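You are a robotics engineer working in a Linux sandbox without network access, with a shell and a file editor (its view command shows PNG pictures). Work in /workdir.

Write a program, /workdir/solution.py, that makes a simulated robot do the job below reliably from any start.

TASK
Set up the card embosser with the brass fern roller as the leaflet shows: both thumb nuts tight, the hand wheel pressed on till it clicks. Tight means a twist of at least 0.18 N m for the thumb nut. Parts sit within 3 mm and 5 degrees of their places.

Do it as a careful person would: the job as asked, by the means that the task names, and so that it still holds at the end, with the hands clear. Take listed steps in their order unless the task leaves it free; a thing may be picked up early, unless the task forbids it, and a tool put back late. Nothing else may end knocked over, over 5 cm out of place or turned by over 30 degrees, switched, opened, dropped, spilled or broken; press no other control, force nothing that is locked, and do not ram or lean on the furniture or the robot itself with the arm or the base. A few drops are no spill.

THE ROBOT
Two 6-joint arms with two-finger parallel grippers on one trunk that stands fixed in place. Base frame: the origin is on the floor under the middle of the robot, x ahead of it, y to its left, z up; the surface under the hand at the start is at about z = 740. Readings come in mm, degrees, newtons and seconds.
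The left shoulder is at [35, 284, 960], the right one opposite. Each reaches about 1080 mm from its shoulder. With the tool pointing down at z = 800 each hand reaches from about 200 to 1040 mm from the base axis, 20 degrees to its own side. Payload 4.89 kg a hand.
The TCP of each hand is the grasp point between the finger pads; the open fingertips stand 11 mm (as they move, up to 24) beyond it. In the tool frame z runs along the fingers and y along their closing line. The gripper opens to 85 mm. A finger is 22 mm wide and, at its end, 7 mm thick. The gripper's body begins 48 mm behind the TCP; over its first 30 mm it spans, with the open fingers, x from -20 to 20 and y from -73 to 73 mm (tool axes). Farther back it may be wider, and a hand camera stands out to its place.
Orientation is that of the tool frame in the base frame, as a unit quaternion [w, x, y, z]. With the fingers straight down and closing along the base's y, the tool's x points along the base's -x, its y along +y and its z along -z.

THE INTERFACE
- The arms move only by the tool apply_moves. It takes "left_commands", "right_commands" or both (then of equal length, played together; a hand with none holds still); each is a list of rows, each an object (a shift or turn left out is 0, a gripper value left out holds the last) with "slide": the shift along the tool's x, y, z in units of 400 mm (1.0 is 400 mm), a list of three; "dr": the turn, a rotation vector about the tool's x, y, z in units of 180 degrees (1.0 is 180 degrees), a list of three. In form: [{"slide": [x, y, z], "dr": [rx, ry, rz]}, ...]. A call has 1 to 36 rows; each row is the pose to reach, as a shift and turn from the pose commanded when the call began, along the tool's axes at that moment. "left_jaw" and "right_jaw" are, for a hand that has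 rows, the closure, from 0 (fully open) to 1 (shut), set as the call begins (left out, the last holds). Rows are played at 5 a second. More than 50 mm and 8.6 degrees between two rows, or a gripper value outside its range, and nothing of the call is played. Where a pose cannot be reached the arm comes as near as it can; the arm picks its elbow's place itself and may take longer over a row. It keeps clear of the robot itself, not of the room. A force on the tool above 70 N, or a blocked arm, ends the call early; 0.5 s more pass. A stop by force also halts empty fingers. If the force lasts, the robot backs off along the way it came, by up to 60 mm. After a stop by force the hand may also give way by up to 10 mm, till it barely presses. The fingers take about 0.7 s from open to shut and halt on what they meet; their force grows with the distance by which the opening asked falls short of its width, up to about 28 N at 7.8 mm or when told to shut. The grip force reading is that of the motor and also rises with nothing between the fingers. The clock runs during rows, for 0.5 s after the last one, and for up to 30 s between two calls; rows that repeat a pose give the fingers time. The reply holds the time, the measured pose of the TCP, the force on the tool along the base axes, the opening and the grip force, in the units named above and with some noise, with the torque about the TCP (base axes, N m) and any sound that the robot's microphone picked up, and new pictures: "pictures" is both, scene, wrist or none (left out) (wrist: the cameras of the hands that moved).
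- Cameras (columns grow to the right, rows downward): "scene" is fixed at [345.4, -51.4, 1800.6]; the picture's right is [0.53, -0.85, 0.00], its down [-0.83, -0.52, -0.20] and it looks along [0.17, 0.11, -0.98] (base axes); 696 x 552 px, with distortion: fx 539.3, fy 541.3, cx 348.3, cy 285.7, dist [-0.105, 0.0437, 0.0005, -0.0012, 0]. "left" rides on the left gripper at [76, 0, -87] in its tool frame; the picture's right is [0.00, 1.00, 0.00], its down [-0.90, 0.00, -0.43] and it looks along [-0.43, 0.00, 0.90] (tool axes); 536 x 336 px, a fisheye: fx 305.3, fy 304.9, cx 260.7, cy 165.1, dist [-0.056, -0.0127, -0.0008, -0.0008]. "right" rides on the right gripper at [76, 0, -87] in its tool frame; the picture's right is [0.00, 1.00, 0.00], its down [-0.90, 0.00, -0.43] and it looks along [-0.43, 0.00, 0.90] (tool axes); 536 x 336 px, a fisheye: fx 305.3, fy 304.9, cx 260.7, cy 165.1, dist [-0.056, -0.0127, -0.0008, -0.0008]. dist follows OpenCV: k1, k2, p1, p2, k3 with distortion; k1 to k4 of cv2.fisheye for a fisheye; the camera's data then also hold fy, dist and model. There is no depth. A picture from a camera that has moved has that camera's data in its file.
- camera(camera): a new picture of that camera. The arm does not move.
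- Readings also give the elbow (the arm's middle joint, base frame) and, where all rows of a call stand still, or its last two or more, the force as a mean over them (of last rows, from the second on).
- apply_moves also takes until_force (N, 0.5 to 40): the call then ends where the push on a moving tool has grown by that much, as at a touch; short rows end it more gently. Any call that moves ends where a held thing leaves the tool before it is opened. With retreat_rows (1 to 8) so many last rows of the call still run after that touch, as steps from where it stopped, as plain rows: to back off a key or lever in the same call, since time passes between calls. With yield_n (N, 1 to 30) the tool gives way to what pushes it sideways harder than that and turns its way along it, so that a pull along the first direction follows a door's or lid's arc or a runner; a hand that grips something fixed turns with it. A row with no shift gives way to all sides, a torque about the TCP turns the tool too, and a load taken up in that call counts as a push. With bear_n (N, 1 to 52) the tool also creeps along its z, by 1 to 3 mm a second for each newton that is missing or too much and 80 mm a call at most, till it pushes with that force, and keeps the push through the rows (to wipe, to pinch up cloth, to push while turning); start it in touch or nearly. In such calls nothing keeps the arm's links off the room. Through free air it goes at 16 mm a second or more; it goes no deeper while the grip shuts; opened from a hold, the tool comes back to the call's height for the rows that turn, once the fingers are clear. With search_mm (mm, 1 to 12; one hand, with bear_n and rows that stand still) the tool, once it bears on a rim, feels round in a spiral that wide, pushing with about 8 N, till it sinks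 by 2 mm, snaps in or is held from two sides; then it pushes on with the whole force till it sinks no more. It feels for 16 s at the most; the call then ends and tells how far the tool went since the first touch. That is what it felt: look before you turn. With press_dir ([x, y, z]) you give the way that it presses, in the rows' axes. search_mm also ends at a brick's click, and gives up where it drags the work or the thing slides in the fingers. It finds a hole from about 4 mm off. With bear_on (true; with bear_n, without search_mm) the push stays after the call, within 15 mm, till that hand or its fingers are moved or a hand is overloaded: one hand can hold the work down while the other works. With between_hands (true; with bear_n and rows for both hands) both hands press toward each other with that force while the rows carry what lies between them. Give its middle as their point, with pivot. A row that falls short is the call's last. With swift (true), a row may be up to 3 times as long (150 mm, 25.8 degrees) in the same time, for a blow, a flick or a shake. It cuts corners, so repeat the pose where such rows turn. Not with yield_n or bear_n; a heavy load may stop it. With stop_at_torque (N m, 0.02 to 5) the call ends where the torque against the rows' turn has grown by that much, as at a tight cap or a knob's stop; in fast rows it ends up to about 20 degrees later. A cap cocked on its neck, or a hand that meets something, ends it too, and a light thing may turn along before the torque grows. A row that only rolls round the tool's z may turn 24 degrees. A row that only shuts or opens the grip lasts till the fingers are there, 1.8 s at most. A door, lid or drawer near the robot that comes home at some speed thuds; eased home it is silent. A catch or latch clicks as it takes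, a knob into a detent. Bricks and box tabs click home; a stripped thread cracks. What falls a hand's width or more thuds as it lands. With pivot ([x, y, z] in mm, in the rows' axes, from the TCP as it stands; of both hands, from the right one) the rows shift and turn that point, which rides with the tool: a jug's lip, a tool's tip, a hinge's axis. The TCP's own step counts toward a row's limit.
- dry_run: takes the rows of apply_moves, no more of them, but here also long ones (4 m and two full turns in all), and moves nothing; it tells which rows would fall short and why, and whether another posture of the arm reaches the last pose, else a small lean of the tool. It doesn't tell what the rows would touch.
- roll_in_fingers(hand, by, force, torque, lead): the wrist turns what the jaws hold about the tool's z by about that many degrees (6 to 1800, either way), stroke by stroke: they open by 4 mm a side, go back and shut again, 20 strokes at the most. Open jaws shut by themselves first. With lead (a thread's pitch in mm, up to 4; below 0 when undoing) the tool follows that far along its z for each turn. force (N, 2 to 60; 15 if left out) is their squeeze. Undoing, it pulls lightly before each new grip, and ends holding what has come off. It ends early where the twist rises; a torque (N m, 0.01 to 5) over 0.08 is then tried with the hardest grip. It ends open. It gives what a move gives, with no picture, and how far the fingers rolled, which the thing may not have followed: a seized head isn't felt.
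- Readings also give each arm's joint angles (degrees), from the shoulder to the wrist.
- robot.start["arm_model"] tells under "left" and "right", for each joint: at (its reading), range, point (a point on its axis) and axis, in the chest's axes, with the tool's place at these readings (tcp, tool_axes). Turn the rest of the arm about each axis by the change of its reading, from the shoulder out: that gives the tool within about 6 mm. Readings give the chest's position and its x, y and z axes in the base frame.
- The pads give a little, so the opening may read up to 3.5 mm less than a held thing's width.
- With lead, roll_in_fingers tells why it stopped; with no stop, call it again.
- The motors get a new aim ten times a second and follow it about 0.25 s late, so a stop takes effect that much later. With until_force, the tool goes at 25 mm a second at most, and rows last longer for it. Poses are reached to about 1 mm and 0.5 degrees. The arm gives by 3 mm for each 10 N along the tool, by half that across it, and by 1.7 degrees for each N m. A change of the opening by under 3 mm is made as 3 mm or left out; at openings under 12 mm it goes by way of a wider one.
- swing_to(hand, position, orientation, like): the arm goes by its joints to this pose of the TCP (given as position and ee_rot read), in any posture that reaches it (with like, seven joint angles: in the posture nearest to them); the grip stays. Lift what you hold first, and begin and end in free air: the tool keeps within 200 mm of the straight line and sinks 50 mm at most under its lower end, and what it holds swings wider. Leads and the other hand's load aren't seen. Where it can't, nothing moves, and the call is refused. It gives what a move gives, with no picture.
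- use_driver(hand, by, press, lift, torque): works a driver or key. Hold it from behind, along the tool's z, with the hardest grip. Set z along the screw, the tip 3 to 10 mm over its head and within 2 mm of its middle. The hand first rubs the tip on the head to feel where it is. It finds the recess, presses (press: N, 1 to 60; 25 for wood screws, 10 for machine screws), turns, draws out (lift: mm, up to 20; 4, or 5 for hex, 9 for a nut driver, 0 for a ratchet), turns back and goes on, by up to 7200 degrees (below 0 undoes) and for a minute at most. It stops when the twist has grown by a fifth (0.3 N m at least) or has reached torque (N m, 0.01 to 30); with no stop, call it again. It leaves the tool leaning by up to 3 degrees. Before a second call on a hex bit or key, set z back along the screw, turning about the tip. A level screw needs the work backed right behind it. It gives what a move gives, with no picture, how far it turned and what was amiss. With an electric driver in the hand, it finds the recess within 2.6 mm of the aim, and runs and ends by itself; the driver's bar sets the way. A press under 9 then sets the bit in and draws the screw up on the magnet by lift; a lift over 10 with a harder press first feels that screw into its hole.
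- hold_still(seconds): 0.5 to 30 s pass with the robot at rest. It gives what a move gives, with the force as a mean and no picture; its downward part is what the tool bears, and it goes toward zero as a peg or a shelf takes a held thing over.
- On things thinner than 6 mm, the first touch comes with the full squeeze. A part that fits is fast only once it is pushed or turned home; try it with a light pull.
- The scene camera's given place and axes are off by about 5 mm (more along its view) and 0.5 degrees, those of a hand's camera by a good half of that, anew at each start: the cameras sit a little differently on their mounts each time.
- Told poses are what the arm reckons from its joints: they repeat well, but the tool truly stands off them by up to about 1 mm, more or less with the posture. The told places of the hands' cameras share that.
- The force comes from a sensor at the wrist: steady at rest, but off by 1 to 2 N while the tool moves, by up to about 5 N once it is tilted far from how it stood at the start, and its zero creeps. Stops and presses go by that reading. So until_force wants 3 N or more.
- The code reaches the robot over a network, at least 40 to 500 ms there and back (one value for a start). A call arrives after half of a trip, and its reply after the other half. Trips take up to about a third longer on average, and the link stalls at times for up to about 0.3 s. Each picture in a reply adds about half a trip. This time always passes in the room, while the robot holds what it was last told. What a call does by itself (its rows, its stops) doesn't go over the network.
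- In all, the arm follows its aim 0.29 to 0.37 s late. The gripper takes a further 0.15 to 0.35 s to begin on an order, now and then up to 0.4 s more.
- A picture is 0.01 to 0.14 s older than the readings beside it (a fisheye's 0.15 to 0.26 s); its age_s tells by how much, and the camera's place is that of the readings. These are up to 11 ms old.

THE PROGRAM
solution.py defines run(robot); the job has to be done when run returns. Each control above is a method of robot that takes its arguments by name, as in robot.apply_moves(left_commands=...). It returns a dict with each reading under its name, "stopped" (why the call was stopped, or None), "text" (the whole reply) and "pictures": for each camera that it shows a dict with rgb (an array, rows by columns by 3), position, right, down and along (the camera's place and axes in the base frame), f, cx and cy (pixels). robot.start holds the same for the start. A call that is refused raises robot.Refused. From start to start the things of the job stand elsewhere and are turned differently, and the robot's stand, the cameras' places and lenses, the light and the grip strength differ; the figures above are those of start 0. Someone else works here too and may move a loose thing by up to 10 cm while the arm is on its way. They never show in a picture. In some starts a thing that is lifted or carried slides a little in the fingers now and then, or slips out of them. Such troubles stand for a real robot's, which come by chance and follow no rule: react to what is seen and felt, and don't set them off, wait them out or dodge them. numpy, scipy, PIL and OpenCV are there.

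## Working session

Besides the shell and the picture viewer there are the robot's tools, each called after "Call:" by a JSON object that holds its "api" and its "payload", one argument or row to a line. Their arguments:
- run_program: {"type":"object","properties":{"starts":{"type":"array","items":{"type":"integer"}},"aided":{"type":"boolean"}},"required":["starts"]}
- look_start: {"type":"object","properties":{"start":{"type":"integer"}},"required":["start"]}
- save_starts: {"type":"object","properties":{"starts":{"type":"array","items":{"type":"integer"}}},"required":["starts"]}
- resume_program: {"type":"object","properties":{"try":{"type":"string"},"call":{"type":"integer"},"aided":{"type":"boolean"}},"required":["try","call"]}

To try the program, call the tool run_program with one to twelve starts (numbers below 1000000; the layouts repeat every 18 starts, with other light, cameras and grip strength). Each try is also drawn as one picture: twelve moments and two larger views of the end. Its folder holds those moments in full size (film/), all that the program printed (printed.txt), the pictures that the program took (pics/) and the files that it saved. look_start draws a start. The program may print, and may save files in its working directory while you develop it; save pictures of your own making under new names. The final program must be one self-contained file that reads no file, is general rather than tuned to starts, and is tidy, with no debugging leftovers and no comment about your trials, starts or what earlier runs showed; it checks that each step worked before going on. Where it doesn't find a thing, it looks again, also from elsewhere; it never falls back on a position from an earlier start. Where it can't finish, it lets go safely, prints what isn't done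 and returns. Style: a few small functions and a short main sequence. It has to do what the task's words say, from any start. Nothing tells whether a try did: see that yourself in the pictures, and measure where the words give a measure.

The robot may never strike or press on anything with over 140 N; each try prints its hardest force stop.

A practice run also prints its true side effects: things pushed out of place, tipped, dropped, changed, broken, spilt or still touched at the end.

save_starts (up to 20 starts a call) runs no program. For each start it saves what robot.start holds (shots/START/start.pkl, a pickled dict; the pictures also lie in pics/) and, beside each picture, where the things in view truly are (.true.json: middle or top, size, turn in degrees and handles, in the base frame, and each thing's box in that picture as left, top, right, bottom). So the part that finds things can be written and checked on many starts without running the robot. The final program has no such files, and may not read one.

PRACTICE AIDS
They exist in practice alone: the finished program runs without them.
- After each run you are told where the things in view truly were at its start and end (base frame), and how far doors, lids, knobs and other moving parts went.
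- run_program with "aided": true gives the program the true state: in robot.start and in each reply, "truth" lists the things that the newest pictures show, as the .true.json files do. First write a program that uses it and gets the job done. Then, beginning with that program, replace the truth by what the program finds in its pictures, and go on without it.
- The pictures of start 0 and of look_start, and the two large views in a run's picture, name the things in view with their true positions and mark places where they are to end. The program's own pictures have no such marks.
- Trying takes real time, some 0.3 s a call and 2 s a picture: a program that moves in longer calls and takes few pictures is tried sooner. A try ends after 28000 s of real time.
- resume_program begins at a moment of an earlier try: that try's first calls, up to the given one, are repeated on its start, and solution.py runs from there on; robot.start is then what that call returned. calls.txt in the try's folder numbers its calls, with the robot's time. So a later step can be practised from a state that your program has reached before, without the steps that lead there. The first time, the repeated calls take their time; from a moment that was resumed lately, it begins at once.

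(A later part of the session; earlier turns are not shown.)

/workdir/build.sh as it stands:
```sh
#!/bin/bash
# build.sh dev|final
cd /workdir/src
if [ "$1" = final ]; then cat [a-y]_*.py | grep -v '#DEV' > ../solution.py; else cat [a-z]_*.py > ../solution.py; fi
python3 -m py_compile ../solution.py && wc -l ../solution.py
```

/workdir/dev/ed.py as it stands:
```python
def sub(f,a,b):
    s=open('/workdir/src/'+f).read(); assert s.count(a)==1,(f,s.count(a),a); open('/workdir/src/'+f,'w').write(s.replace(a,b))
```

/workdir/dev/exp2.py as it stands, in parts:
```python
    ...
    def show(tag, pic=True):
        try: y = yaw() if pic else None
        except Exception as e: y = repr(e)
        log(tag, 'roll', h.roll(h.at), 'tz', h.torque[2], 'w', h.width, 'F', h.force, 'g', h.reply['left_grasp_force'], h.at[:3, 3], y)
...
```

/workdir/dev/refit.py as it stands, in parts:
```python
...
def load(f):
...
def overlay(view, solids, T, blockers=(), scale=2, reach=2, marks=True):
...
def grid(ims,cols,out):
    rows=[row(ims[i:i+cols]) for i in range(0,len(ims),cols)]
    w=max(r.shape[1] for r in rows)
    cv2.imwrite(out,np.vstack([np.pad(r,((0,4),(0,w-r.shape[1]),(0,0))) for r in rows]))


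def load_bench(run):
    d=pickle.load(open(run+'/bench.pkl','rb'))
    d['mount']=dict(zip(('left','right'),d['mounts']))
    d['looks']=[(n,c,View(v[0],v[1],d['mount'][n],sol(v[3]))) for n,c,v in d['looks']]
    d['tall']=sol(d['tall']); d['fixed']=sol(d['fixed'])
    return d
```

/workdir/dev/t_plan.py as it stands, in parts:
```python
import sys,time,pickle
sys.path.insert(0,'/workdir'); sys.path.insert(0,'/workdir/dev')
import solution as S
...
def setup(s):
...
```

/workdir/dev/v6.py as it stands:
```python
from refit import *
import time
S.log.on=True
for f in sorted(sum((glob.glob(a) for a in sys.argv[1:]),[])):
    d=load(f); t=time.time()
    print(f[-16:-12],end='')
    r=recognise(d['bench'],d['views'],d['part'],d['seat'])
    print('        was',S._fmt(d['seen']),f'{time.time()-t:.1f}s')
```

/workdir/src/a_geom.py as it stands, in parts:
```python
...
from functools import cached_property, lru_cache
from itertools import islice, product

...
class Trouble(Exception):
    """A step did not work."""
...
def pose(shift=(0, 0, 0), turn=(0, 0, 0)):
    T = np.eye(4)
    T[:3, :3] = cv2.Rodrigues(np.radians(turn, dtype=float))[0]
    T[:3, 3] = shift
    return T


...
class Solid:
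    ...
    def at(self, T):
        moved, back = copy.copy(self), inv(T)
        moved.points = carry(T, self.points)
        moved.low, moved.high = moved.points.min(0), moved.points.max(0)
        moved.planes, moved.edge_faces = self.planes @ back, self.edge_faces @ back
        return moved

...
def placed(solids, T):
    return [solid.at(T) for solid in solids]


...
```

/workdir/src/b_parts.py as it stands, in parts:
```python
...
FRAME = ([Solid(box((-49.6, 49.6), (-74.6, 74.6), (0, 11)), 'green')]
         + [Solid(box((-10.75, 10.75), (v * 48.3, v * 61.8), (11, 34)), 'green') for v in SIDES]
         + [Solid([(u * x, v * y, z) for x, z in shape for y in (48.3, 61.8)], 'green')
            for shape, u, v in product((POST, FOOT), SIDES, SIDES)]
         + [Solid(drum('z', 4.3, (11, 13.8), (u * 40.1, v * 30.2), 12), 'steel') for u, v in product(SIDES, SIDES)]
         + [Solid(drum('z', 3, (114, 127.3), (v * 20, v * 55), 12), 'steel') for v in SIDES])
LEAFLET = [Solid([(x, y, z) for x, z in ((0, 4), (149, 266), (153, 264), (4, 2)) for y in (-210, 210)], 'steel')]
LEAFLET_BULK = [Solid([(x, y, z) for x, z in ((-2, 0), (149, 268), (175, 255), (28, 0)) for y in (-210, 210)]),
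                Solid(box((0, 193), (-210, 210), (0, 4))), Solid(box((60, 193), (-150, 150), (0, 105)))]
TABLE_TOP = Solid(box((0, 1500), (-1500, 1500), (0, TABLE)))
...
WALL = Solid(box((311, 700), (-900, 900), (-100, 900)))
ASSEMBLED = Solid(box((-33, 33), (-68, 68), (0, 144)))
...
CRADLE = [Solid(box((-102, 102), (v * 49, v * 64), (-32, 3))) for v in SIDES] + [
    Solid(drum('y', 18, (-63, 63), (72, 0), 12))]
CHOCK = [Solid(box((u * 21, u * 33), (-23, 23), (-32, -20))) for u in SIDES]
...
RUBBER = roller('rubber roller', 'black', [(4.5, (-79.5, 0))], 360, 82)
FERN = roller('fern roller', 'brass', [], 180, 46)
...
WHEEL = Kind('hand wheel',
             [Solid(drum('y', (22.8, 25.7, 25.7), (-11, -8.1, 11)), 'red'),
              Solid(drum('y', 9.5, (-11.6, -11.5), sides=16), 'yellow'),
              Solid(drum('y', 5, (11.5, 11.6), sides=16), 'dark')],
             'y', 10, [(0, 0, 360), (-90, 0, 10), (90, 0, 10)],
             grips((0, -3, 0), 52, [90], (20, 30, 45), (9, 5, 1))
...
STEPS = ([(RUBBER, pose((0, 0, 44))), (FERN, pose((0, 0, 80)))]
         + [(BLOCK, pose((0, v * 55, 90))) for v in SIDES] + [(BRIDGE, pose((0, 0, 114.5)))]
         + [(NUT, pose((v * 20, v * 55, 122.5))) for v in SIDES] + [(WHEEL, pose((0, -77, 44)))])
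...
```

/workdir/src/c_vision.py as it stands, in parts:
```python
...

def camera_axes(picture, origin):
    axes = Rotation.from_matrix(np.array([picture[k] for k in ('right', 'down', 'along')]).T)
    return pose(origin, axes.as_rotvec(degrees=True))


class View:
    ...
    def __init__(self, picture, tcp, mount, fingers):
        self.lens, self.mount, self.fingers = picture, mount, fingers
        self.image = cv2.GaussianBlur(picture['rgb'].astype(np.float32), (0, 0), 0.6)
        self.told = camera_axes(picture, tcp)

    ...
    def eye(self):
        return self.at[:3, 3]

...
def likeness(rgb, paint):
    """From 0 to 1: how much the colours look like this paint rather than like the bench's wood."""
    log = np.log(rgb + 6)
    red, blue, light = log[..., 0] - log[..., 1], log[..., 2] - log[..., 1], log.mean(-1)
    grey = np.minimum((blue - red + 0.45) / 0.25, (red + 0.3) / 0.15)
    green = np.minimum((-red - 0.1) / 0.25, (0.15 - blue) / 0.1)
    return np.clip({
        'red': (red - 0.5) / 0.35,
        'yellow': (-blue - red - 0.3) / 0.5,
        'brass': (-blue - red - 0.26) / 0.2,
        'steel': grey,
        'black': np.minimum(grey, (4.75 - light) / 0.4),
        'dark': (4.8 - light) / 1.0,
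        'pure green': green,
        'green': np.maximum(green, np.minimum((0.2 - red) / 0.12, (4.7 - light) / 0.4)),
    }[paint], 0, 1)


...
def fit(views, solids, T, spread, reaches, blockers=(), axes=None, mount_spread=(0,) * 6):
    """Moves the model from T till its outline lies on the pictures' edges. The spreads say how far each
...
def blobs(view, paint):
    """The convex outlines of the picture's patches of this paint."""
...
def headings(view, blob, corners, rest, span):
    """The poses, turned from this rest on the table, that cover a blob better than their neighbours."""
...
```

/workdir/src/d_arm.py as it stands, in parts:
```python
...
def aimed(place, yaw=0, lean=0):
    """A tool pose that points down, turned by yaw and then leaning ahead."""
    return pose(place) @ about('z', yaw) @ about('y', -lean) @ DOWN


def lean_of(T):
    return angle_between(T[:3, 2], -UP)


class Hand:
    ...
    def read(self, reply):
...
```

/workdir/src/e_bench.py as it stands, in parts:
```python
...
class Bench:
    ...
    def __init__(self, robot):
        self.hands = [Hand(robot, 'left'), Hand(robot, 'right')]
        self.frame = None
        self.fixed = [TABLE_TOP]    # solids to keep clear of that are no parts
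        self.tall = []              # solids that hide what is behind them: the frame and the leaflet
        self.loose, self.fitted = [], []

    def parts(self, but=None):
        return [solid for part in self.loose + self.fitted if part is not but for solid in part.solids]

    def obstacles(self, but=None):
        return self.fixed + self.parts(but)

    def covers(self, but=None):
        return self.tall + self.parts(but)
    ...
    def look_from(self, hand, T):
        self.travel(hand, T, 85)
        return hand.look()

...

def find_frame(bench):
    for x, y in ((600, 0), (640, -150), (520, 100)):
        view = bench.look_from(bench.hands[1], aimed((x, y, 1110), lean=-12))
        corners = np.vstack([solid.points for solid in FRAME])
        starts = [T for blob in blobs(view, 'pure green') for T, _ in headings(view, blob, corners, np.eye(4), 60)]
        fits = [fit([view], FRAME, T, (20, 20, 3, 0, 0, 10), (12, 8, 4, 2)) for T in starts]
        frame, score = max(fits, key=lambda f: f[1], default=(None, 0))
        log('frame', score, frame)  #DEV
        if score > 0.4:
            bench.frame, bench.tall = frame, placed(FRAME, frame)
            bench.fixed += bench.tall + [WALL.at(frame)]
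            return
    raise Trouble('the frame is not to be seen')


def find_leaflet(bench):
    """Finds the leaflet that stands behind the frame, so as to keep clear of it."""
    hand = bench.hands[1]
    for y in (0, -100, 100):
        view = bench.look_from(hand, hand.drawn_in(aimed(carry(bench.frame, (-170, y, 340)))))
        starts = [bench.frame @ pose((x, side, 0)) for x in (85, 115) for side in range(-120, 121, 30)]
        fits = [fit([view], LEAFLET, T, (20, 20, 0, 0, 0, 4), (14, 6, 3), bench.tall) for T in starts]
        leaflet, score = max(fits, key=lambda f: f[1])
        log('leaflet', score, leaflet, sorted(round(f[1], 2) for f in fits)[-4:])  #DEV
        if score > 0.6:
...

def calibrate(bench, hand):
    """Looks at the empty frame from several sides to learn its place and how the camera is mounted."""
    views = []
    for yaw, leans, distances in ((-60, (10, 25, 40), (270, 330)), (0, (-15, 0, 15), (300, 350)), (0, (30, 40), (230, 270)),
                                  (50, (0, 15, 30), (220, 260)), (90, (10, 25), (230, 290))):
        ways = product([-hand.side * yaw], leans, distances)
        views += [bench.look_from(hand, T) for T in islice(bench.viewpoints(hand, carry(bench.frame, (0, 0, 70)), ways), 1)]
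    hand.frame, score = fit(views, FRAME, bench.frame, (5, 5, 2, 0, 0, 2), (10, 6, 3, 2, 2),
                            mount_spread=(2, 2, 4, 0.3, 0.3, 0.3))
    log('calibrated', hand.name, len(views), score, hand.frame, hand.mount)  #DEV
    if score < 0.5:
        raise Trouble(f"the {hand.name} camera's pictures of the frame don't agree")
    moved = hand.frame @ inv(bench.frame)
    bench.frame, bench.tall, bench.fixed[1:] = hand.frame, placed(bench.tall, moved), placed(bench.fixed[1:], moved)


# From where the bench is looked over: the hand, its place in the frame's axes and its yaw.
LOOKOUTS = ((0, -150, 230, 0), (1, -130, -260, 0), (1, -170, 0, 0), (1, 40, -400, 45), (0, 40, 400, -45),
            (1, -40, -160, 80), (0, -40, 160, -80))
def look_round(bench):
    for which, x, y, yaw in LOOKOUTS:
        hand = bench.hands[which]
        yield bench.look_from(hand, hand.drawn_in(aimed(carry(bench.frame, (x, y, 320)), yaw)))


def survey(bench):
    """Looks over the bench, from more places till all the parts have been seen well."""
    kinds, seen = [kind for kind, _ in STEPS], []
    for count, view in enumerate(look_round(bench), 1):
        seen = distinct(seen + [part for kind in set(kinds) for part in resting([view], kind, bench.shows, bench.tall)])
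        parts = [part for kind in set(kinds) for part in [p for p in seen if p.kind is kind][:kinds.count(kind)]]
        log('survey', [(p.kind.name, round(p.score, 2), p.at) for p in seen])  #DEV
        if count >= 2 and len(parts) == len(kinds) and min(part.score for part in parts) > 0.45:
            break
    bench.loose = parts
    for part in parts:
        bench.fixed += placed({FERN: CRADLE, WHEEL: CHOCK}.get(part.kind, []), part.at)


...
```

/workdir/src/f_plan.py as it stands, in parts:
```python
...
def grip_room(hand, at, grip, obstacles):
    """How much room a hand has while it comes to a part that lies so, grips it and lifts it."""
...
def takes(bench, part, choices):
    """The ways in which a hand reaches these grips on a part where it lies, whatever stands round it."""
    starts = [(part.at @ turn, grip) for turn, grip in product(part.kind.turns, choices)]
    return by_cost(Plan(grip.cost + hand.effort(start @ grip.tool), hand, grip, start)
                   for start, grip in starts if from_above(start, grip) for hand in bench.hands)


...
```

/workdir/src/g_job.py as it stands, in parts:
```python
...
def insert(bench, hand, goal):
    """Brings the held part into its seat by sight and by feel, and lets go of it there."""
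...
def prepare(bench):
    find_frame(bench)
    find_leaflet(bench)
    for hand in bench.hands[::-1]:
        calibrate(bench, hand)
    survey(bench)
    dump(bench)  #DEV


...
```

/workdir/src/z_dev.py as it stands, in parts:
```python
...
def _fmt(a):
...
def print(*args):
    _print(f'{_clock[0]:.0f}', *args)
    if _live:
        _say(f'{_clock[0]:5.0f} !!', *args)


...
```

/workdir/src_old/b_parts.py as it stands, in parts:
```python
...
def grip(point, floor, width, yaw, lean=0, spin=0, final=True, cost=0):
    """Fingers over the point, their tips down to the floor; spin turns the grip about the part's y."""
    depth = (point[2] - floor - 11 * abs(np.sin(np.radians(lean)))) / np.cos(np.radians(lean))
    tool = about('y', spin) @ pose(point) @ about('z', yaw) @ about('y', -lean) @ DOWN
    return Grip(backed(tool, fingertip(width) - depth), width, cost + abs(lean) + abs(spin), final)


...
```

```bash
cd /workdir; python3 - <<'E'
import sys; sys.path.insert(0,'/workdir/dev')
from ed import sub
sub('c_vision.py','''def camera_axes(''','''WOOD = np.float32([182, 145, 96])


def tints(rgb):
    """How red, how blue and how light the colours are."""
    log = np.log(rgb + 6)
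    return log[..., 0] - log[..., 1], log[..., 2] - log[..., 1], log.mean(-1)


def balanced(rgb):
    """The picture, made good where its red is burnt out, and with the bench's wood in its usual colour."""
    rgb = rgb.astype(np.float32)
    burnt = (rgb[..., 0] > 248) & (rgb[..., 2] < 200)
    rgb[burnt, 0] = np.maximum(rgb[burnt, 0], 1.25 * rgb[burnt, 1])
    red, blue, _ = tints(rgb)
    wood = rgb[(abs(red - 0.25) < 0.2) & (abs(blue + 0.45) < 0.25)]
    return rgb * WOOD / np.float32(np.percentile(wood, 80, axis=0)) if len(wood) > 3000 else rgb


def camera_axes(''')
sub('c_vision.py',"cv2.GaussianBlur(picture['rgb'].astype(np.float32), (0, 0), 0.6)","cv2.GaussianBlur(balanced(picture['rgb']), (0, 0), 0.6)")
sub('c_vision.py','''    log = np.log(rgb + 6)
    red, blue, light = log[..., 0] - log[..., 1], log[..., 2] - log[..., 1], log.mean(-1)
    grey''','''    red, blue, light = tints(rgb)
    grey''')
E
./build.sh dev; cd dev; cat > v9.py <<'E'
from refit import *
for f in sorted(glob.glob('/workdir/runs/019_*/k00?_calibrate.pkl')):
    d=load(f); m=d['views'][0].mount
    for v in d['views']: v.mount=m
    T,sc=fit(d['views'],FRAME,d['T'],d['spread'],d['reaches'],mount_spread=(2,2,5,.3,.3,.3))
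    print(f[-26:-14],f'{sc:.2f}',S._fmt(T),S._fmt(m),'was',f"{d['result'][1]:.2f}")
E
python3 v9.py; python3 v6.py '../runs/016_start36/k0[0167]*_inspect.pkl' | grep -v was| cut -c1-220
```

```text
1413 ../solution.py
start59/k001 0.67 <835.1 -74.9 740.8 | 0.0 0.0 -0.0> <2.4 -32.8 -103.1 | -0.2 -0.2 -0.0> was 0.59
start59/k002 0.70 <835.1 -74.9 740.3 | 0.0 0.0 0.0> <2.4 -30.9 -112.8 | 0.1 0.3 -0.1> was 0.69
start60/k001 0.64 <834.4 124.2 740.6 | 0.0 0.0 -0.0> <2.7 -34.6 -113.3 | -0.3 0.4 -0.4> was 0.62
start60/k002 0.69 <835.7 124.9 740.8 | 0.0 0.0 -0.1> <0.6 -28.3 -115.8 | 0.0 0.1 -0.1> was 0.62
start61/k001 0.66 <685.1 -25.1 740.3 | 0.0 0.0 0.1> <1.3 -33.3 -115.3 | 0.0 0.1 -0.1> was 0.68
start61/k002 0.76 <685.0 -24.6 740.0 | 0.0 0.0 0.0> <0.2 -30.0 -108.1 | 0.1 0.0 -0.0> was 0.76
start62/k001 0.60 <785.1 -24.7 740.7 | 0.0 0.0 -0.1> <2.6 -32.3 -112.0 | 0.0 0.1 0.1> was 0.51
start62/k002 0.72 <785.8 -25.0 741.8 | 0.0 0.0 -0.2> <1.7 -32.7 -119.2 | -0.1 0.0 0.2> was 0.72
k003    0 recognise rubber roller <575.0 320.6 772.0 | 0.0 0.0 31.0> ((0.73, <574.1 320.2 772.7 | 0.0 0.0 30.7>))
k009    0 recognise rubber roller <686.4 76.0 785.6 | -0.3 -0.2 0.0> ((0.71, <686.1 75.5 784.1 | -0.9 0.6 -0.0>))
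k010    0 recognise fern roller <636.8 358.1 772.0 | 0.0 0.0 30.9> ((0.55, <635.7 357.1 772.4 | 0.0 0.0 30.8>))
k014    0 recognise fern roller <686.5 75.3 821.4 | -0.0 0.2 0.2> ((0.51, <686.2 74.1 820.0 | -0.2 2.3 0.0>))
k015    0 recognise pressure block <828.6 -260.0 763.7 | 175.0 -42.0 -0.0> ((0.97, <823.4 -255.7 740.3 | 0.0 0.0 -23.3>))
k017    0 recognise pressure block <823.1 -255.8 769.3 | 175.5 -36.4 -0.4> ((0.91, <823.7 -255.7 740.2 | 0.0 0.0 -23.1>))
k019    0 recognise pressure block <823.2 -255.8 769.3 | 175.9 -35.9 0.7> ((0.89, <823.3 -255.7 740.4 | 0.0 0.0 -23.3>))
k060    0 recognise thumb nut <706.6 130.3 862.9 | -1.1 -0.5 10.2> ((0.90, <705.7 130.1 863.2 | -0.5 -0.3 4.3>))
k061    0 recognise thumb nut <561.6 -160.9 740.5 | 0.0 0.0 12.3> ((0.95, <561.9 -160.7 740.6 | 0.0 0.0 31.1>))
k065    0 recognise thumb nut <665.1 18.7 866.9 | 0.5 -0.2 -109.4> ((0.96, <666.2 20.2 867.3 | 0.6 -1.8 -7.4>))
k066    0 recognise thumb nut <667.0 20.7 867.1 | 0.0 -1.4 0.5> ((0.94, <665.9 20.1 862.9 | 0.4 -0.8 -4.7>))
k067    0 recognise thumb nut <666.8 20.6 862.7 | 0.0 -0.9 2.7> ((0.92, <665.6 20.0 863.2 | 0.1 -0.2 1.4>))
k068    0 recognise hand wheel <841.2 -181.9 765.7 | 0.0 0.0 38.5> ((0.83, <833.6 -182.7 773.2 | 0.0 0.0 37.8>))
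k072    0 recognise hand wheel <684.7 -2.6 785.4 | 0.0 0.1 0.2> ((0.83, <685.2 -2.5 784.3 | -0.2 -0.6 0.2>))
k073    0 recognise hand wheel <684.8 -2.9 785.2 | -0.0 -0.5 0.2> ((0.82, <685.6 -1.1 784.2 | -0.8 -0.6 0.2>))
```

```bash
cd /workdir/dev; cat > v10.py <<'E'
from refit import *
import time
ims=[]
for s in (59,60,61,62):
    d=load_bench(f'/workdir/runs/019_start{s}')
    fr=d['frame']; tall=placed(FRAME,fr)
    vs=[v for n,c,v in d['looks'] if c=='look_round'][:2]
    t=time.time()
    starts = [fr @ pose((x, side, 0)) for x in (85, 115) for side in range(-120, 121, 30)]
    fits = [fit(vs, LEAFLET, T, (20, 20, 0, 0, 0, 4), (14, 6, 3), tall) for T in starts]
    T,sc=max(fits,key=lambda f:f[1])
    print(s,f'{sc:.2f}',S._fmt(T),sorted(round(f[1],2) for f in fits)[-5:],f'{time.time()-t:.1f}s')
    ims+=[overlay(v,LEAFLET,T,tall,scale=1) for v in [[v for n,c,v in d['looks'] if c=='find_leaflet'][0]]+vs]
grid(ims,3,'/workdir/pics/v10.png')
E
python3 v10.py
```

```text
59 0.66 <932.1 -58.7 740.2 | 0.0 0.0 0.1> [np.float64(0.56), np.float64(0.64), np.float64(0.65), np.float64(0.66), np.float64(0.66)] 0.5s
60 0.66 <931.0 140.2 740.8 | 0.0 0.0 -0.3> [np.float64(0.54), np.float64(0.63), np.float64(0.64), np.float64(0.65), np.float64(0.66)] 0.5s
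61 0.77 <770.1 32.2 740.0 | 0.0 0.0 -2.2> [np.float64(0.58), np.float64(0.59), np.float64(0.63), np.float64(0.67), np.float64(0.77)] 0.5s
62 0.61 <879.4 -25.7 741.7 | 0.0 0.0 1.0> [np.float64(0.54), np.float64(0.55), np.float64(0.59), np.float64(0.59), np.float64(0.61)] 0.5s
```

View /workdir/pics/v10.png

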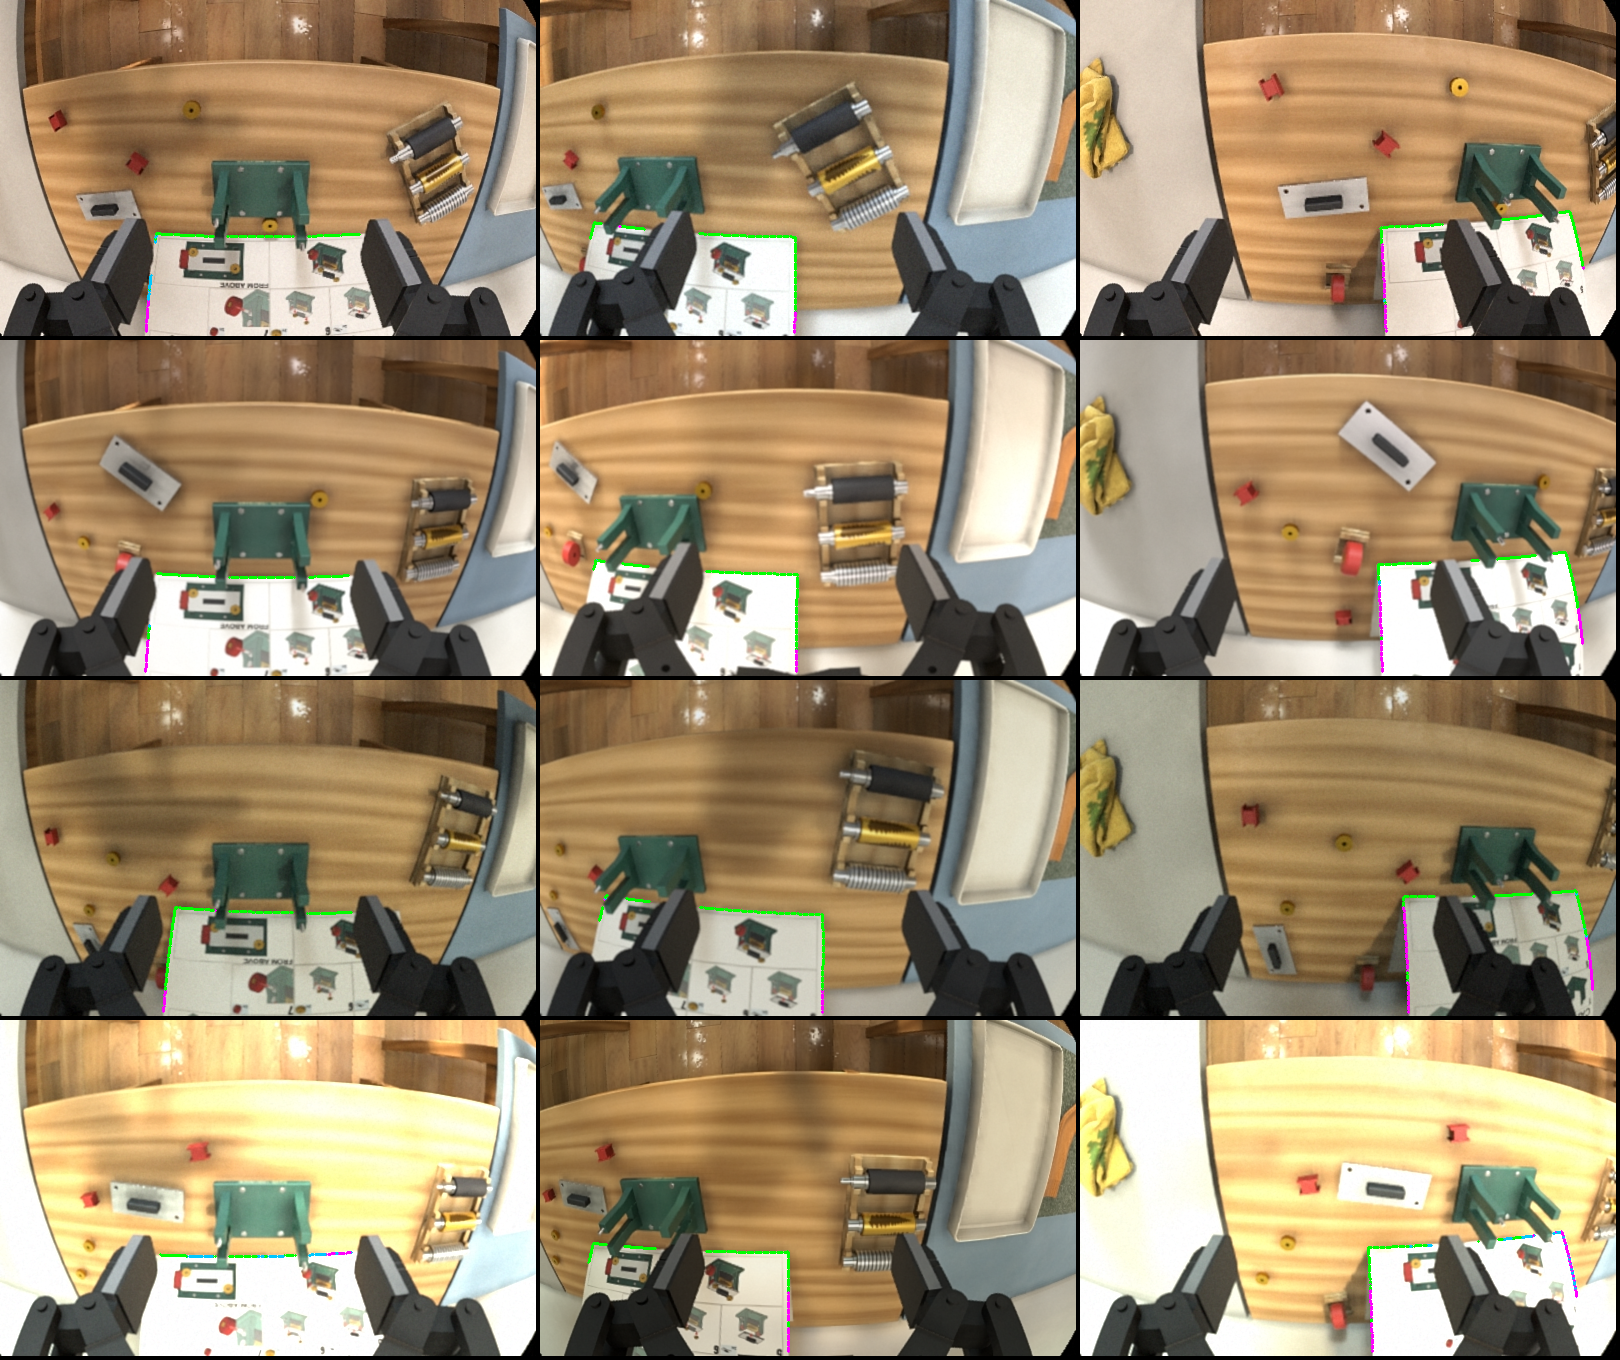

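```bash
cd /workdir; python3 - <<'E'
import sys; sys.path.insert(0,'/workdir/dev')
from ed import sub
sub('e_bench.py','''        self.frame = None
        self.fixed = [TABLE_TOP]    # solids to keep clear of that are no parts
        self.tall = []              # solids that hide what is behind them: the frame and the leaflet
        self.loose, self.fitted = [], []
''','''        self.frame = None
        self.fixed = [TABLE_TOP]    # solids to keep clear of that are no parts
        self.tall = []              # solids that hide what is behind them: the frame and the leaflet
        self.loose, self.fitted = [], []

    def furnish(self, frame, leaflet=None):
        self.frame, self.tall = frame, placed(FRAME, frame)
        self.fixed = [TABLE_TOP, WALL.at(frame), *self.tall]
        if leaflet is not None:
            self.tall += placed(LEAFLET, leaflet)
            self.fixed += placed(LEAFLET_BULK, leaflet)
''')
s=open('src/e_bench.py').read()
a=s.index('def find_frame'); b=s.index('def calibrate')
s=s[:a]+'''def find_frame(bench):
    for x, y in ((600, 0), (560, 110), (560, -110), (640, 50)):
        view = bench.look_from(bench.hands[1], aimed((x, y, 1110), lean=-3))
        corners = np.vstack([solid.points for solid in FRAME])
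        starts = [T for blob in blobs(view, 'pure green') for T, _ in headings(view, blob, corners, np.eye(4), 60)]
        fits = [fit([view], FRAME, T, (20, 20, 3, 0, 0, 10), (12, 8, 4, 2)) for T in starts]
        frame, score = max(fits, key=lambda f: f[1], default=(None, 0))
        log('frame', score, frame)  #DEV
        if score > 0.45:
            return bench.furnish(frame)
    raise Trouble('the frame is not to be seen')


def find_leaflet(bench, views):
    """Finds the leaflet that stands behind the frame, so as to keep clear of it. False if it doesn't show."""
    starts = [bench.frame @ pose((x, y, 0)) for x in (85, 115) for y in range(-150, 151, 25)]
    fits = [fit(views, LEAFLET, T, (20, 20, 0, 0, 0, 4), (14, 6, 3), placed(FRAME, bench.frame)) for T in starts]
    leaflet, score = max(fits, key=lambda f: f[1])
    log('leaflet', score, leaflet, sorted(round(f[1], 2) for f in fits)[-4:])  #DEV
    bench.furnish(bench.frame, leaflet)
    return score > 0.4


'''+s[b:]
open('src/e_bench.py','w').write(s)
sub('e_bench.py','''    if score < 0.5:
        raise Trouble(f"the {hand.name} camera's pictures of the frame don't agree")
    moved = hand.frame @ inv(bench.frame)
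    bench.frame, bench.tall, bench.fixed[1:] = hand.frame, placed(bench.tall, moved), placed(bench.fixed[1:], moved)
''','''    if score < 0.35:
        raise Trouble(f"the {hand.name} camera's pictures of the frame don't agree")
''')
sub('e_bench.py','mount_spread=(2, 2, 4, 0.3, 0.3, 0.3)','mount_spread=(2, 2, 5, 0.3, 0.3, 0.3)')
sub('e_bench.py','''LOOKOUTS = ((0, -150, 230, 0), (1, -130, -260, 0), (1, -170, 0, 0),''','''LOOKOUTS = ((1, -130, -260, 0), (0, -150, 230, 0), (1, -170, 0, 0),''')
sub('e_bench.py','''def survey(bench):
    """Looks over the bench, from more places till all the parts have been seen well."""
    kinds, seen = [kind for kind, _ in STEPS], []
    for count, view in enumerate(look_round(bench), 1):
''','''def survey(bench, views):
    """Goes through pictures of the bench till all the parts have been seen well."""
    kinds, seen = [kind for kind, _ in STEPS], []
    for count, view in enumerate(views, 1):
''')
sub('g_job.py','''    find_leaflet(bench)
    for hand in bench.hands[::-1]:
        calibrate(bench, hand)
    survey(bench)
''','''    lookouts = look_round(bench)
    views = list(islice(lookouts, 2))
    if not find_leaflet(bench, views) and not find_leaflet(bench, views + [next(lookouts)]):
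        raise Trouble('the leaflet is not to be seen')
    for hand in bench.hands:
        calibrate(bench, hand)
    bench.frame = bench.hands[1].frame
    find_leaflet(bench, views)
    survey(bench, chain(views, lookouts))
''')
sub('a_geom.py','import islice, product','import chain, islice, product')
E
./build.sh dev; cd dev; cat > t_far.py <<'E'
from refit import *
import t_plan
from truth import things
def real(run,layout):
    d=load_bench(run); b=t_plan.setup(layout)
    for h,f in zip(b.hands,d['frames']): h.frame=f
    stands=[s for p in b.loose for s in placed({FERN:CRADLE,WHEEL:CHOCK}.get(p.kind,[]),p.at)]
    b.frame=d['frame']; find_leaflet(b,[v for n,c,v in d['looks'] if c=='look_round'][:2]); b.fixed+=stands
    return b
if __name__=='__main__':
  for s in (59,60,61,62):
    b=real(f'/workdir/runs/019_start{s}',s%18)
    for p in b.loose:
        if p.at[0,3]>b.frame[0,3]+50 and p.kind not in(FERN,RUBBER):
            ways=takes(b,p,p.kind.moving)
            for nm,obs in(('now',b.obstacles(p)),('built',b.fixed+[ASSEMBLED.at(b.frame)])):
                rooms=sorted(((grip_room(w.hand,w.start,w.grip,obs),i) for i,w in enumerate(ways)),reverse=True)[:1]
                print(s,p.kind.name,S._fmt(p.at),nm,len(ways),[(round(r,1),round(ways[i].cost),ways[i].grip.width,round(lean_of(ways[i].start@ways[i].grip.tool))) for r,i in rooms])
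E
python3 t_far.py
```

```text
1415 ../solution.py
59 thumb nut <900.0 -59.0 740.0 | 0.0 0.0 0.0> now 1383 [(np.float64(1.3), 66, 25, 0)]
59 thumb nut <900.0 -59.0 740.0 | 0.0 0.0 0.0> built 1383 [(np.float64(-18.6), 91, 25, 60)]
59 hand wheel <1052.0 -341.0 772.0 | 0.0 0.0 -4.0> now 61 [(np.float64(5.6), 75, 52, 20)]
59 hand wheel <1052.0 -341.0 772.0 | 0.0 0.0 -4.0> built 61 [(np.float64(5.6), 75, 52, 20)]
60 pressure block <1052.0 -126.0 740.0 | 0.0 0.0 -84.0> now 14 [(np.float64(-6.5), 76, 30, 45)]
60 pressure block <1052.0 -126.0 740.0 | 0.0 0.0 -84.0> built 14 [(np.float64(-6.5), 76, 30, 45)]
60 hand wheel <900.0 -116.0 772.0 | 0.0 0.0 -13.0> now 278 [(np.float64(20.0), 40, 22, 10)]
60 hand wheel <900.0 -116.0 772.0 | 0.0 0.0 -13.0> built 278 [(np.float64(20.0), 40, 22, 10)]
61 bridge plate <893.0 -405.0 740.0 | 0.0 0.0 -84.0> now 96 [(20.0, 81, 56, 30)]
61 bridge plate <893.0 -405.0 740.0 | 0.0 0.0 -84.0> built 96 [(20.0, 81, 56, 30)]
61 thumb nut <781.0 -370.0 740.0 | 0.0 0.0 0.0> now 1621 [(np.float64(20.0), 79, 25, 45)]
61 thumb nut <781.0 -370.0 740.0 | 0.0 0.0 0.0> built 1621 [(20.0, 87, 25, 60)]
61 hand wheel <939.0 -231.0 772.0 | 0.0 0.0 -2.0> now 193 [(np.float64(2.9), 63, 52, 25)]
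61 hand wheel <939.0 -231.0 772.0 | 0.0 0.0 -2.0> built 193 [(np.float64(2.9), 63, 52, 25)]
62 thumb nut <955.0 -424.0 740.0 | 0.0 0.0 0.0> now 1090 [(20.0, 91, 25, 60)]
62 thumb nut <955.0 -424.0 740.0 | 0.0 0.0 0.0> built 1090 [(np.float64(20.0), 92, 25, 60)]
62 thumb nut <871.0 -368.0 740.0 | 0.0 0.0 0.0> now 1427 [(np.float64(20.0), 88, 25, 60)]
62 thumb nut <871.0 -368.0 740.0 | 0.0 0.0 0.0> built 1427 [(np.float64(20.0), 89, 25, 60)]
62 hand wheel <1029.0 -285.0 772.0 | 0.0 0.0 12.0> now 71 [(np.float64(2.9), 75, 52, 25)]
62 hand wheel <1029.0 -285.0 772.0 | 0.0 0.0 12.0> built 71 [(np.float64(2.9), 75, 52, 25)]
```

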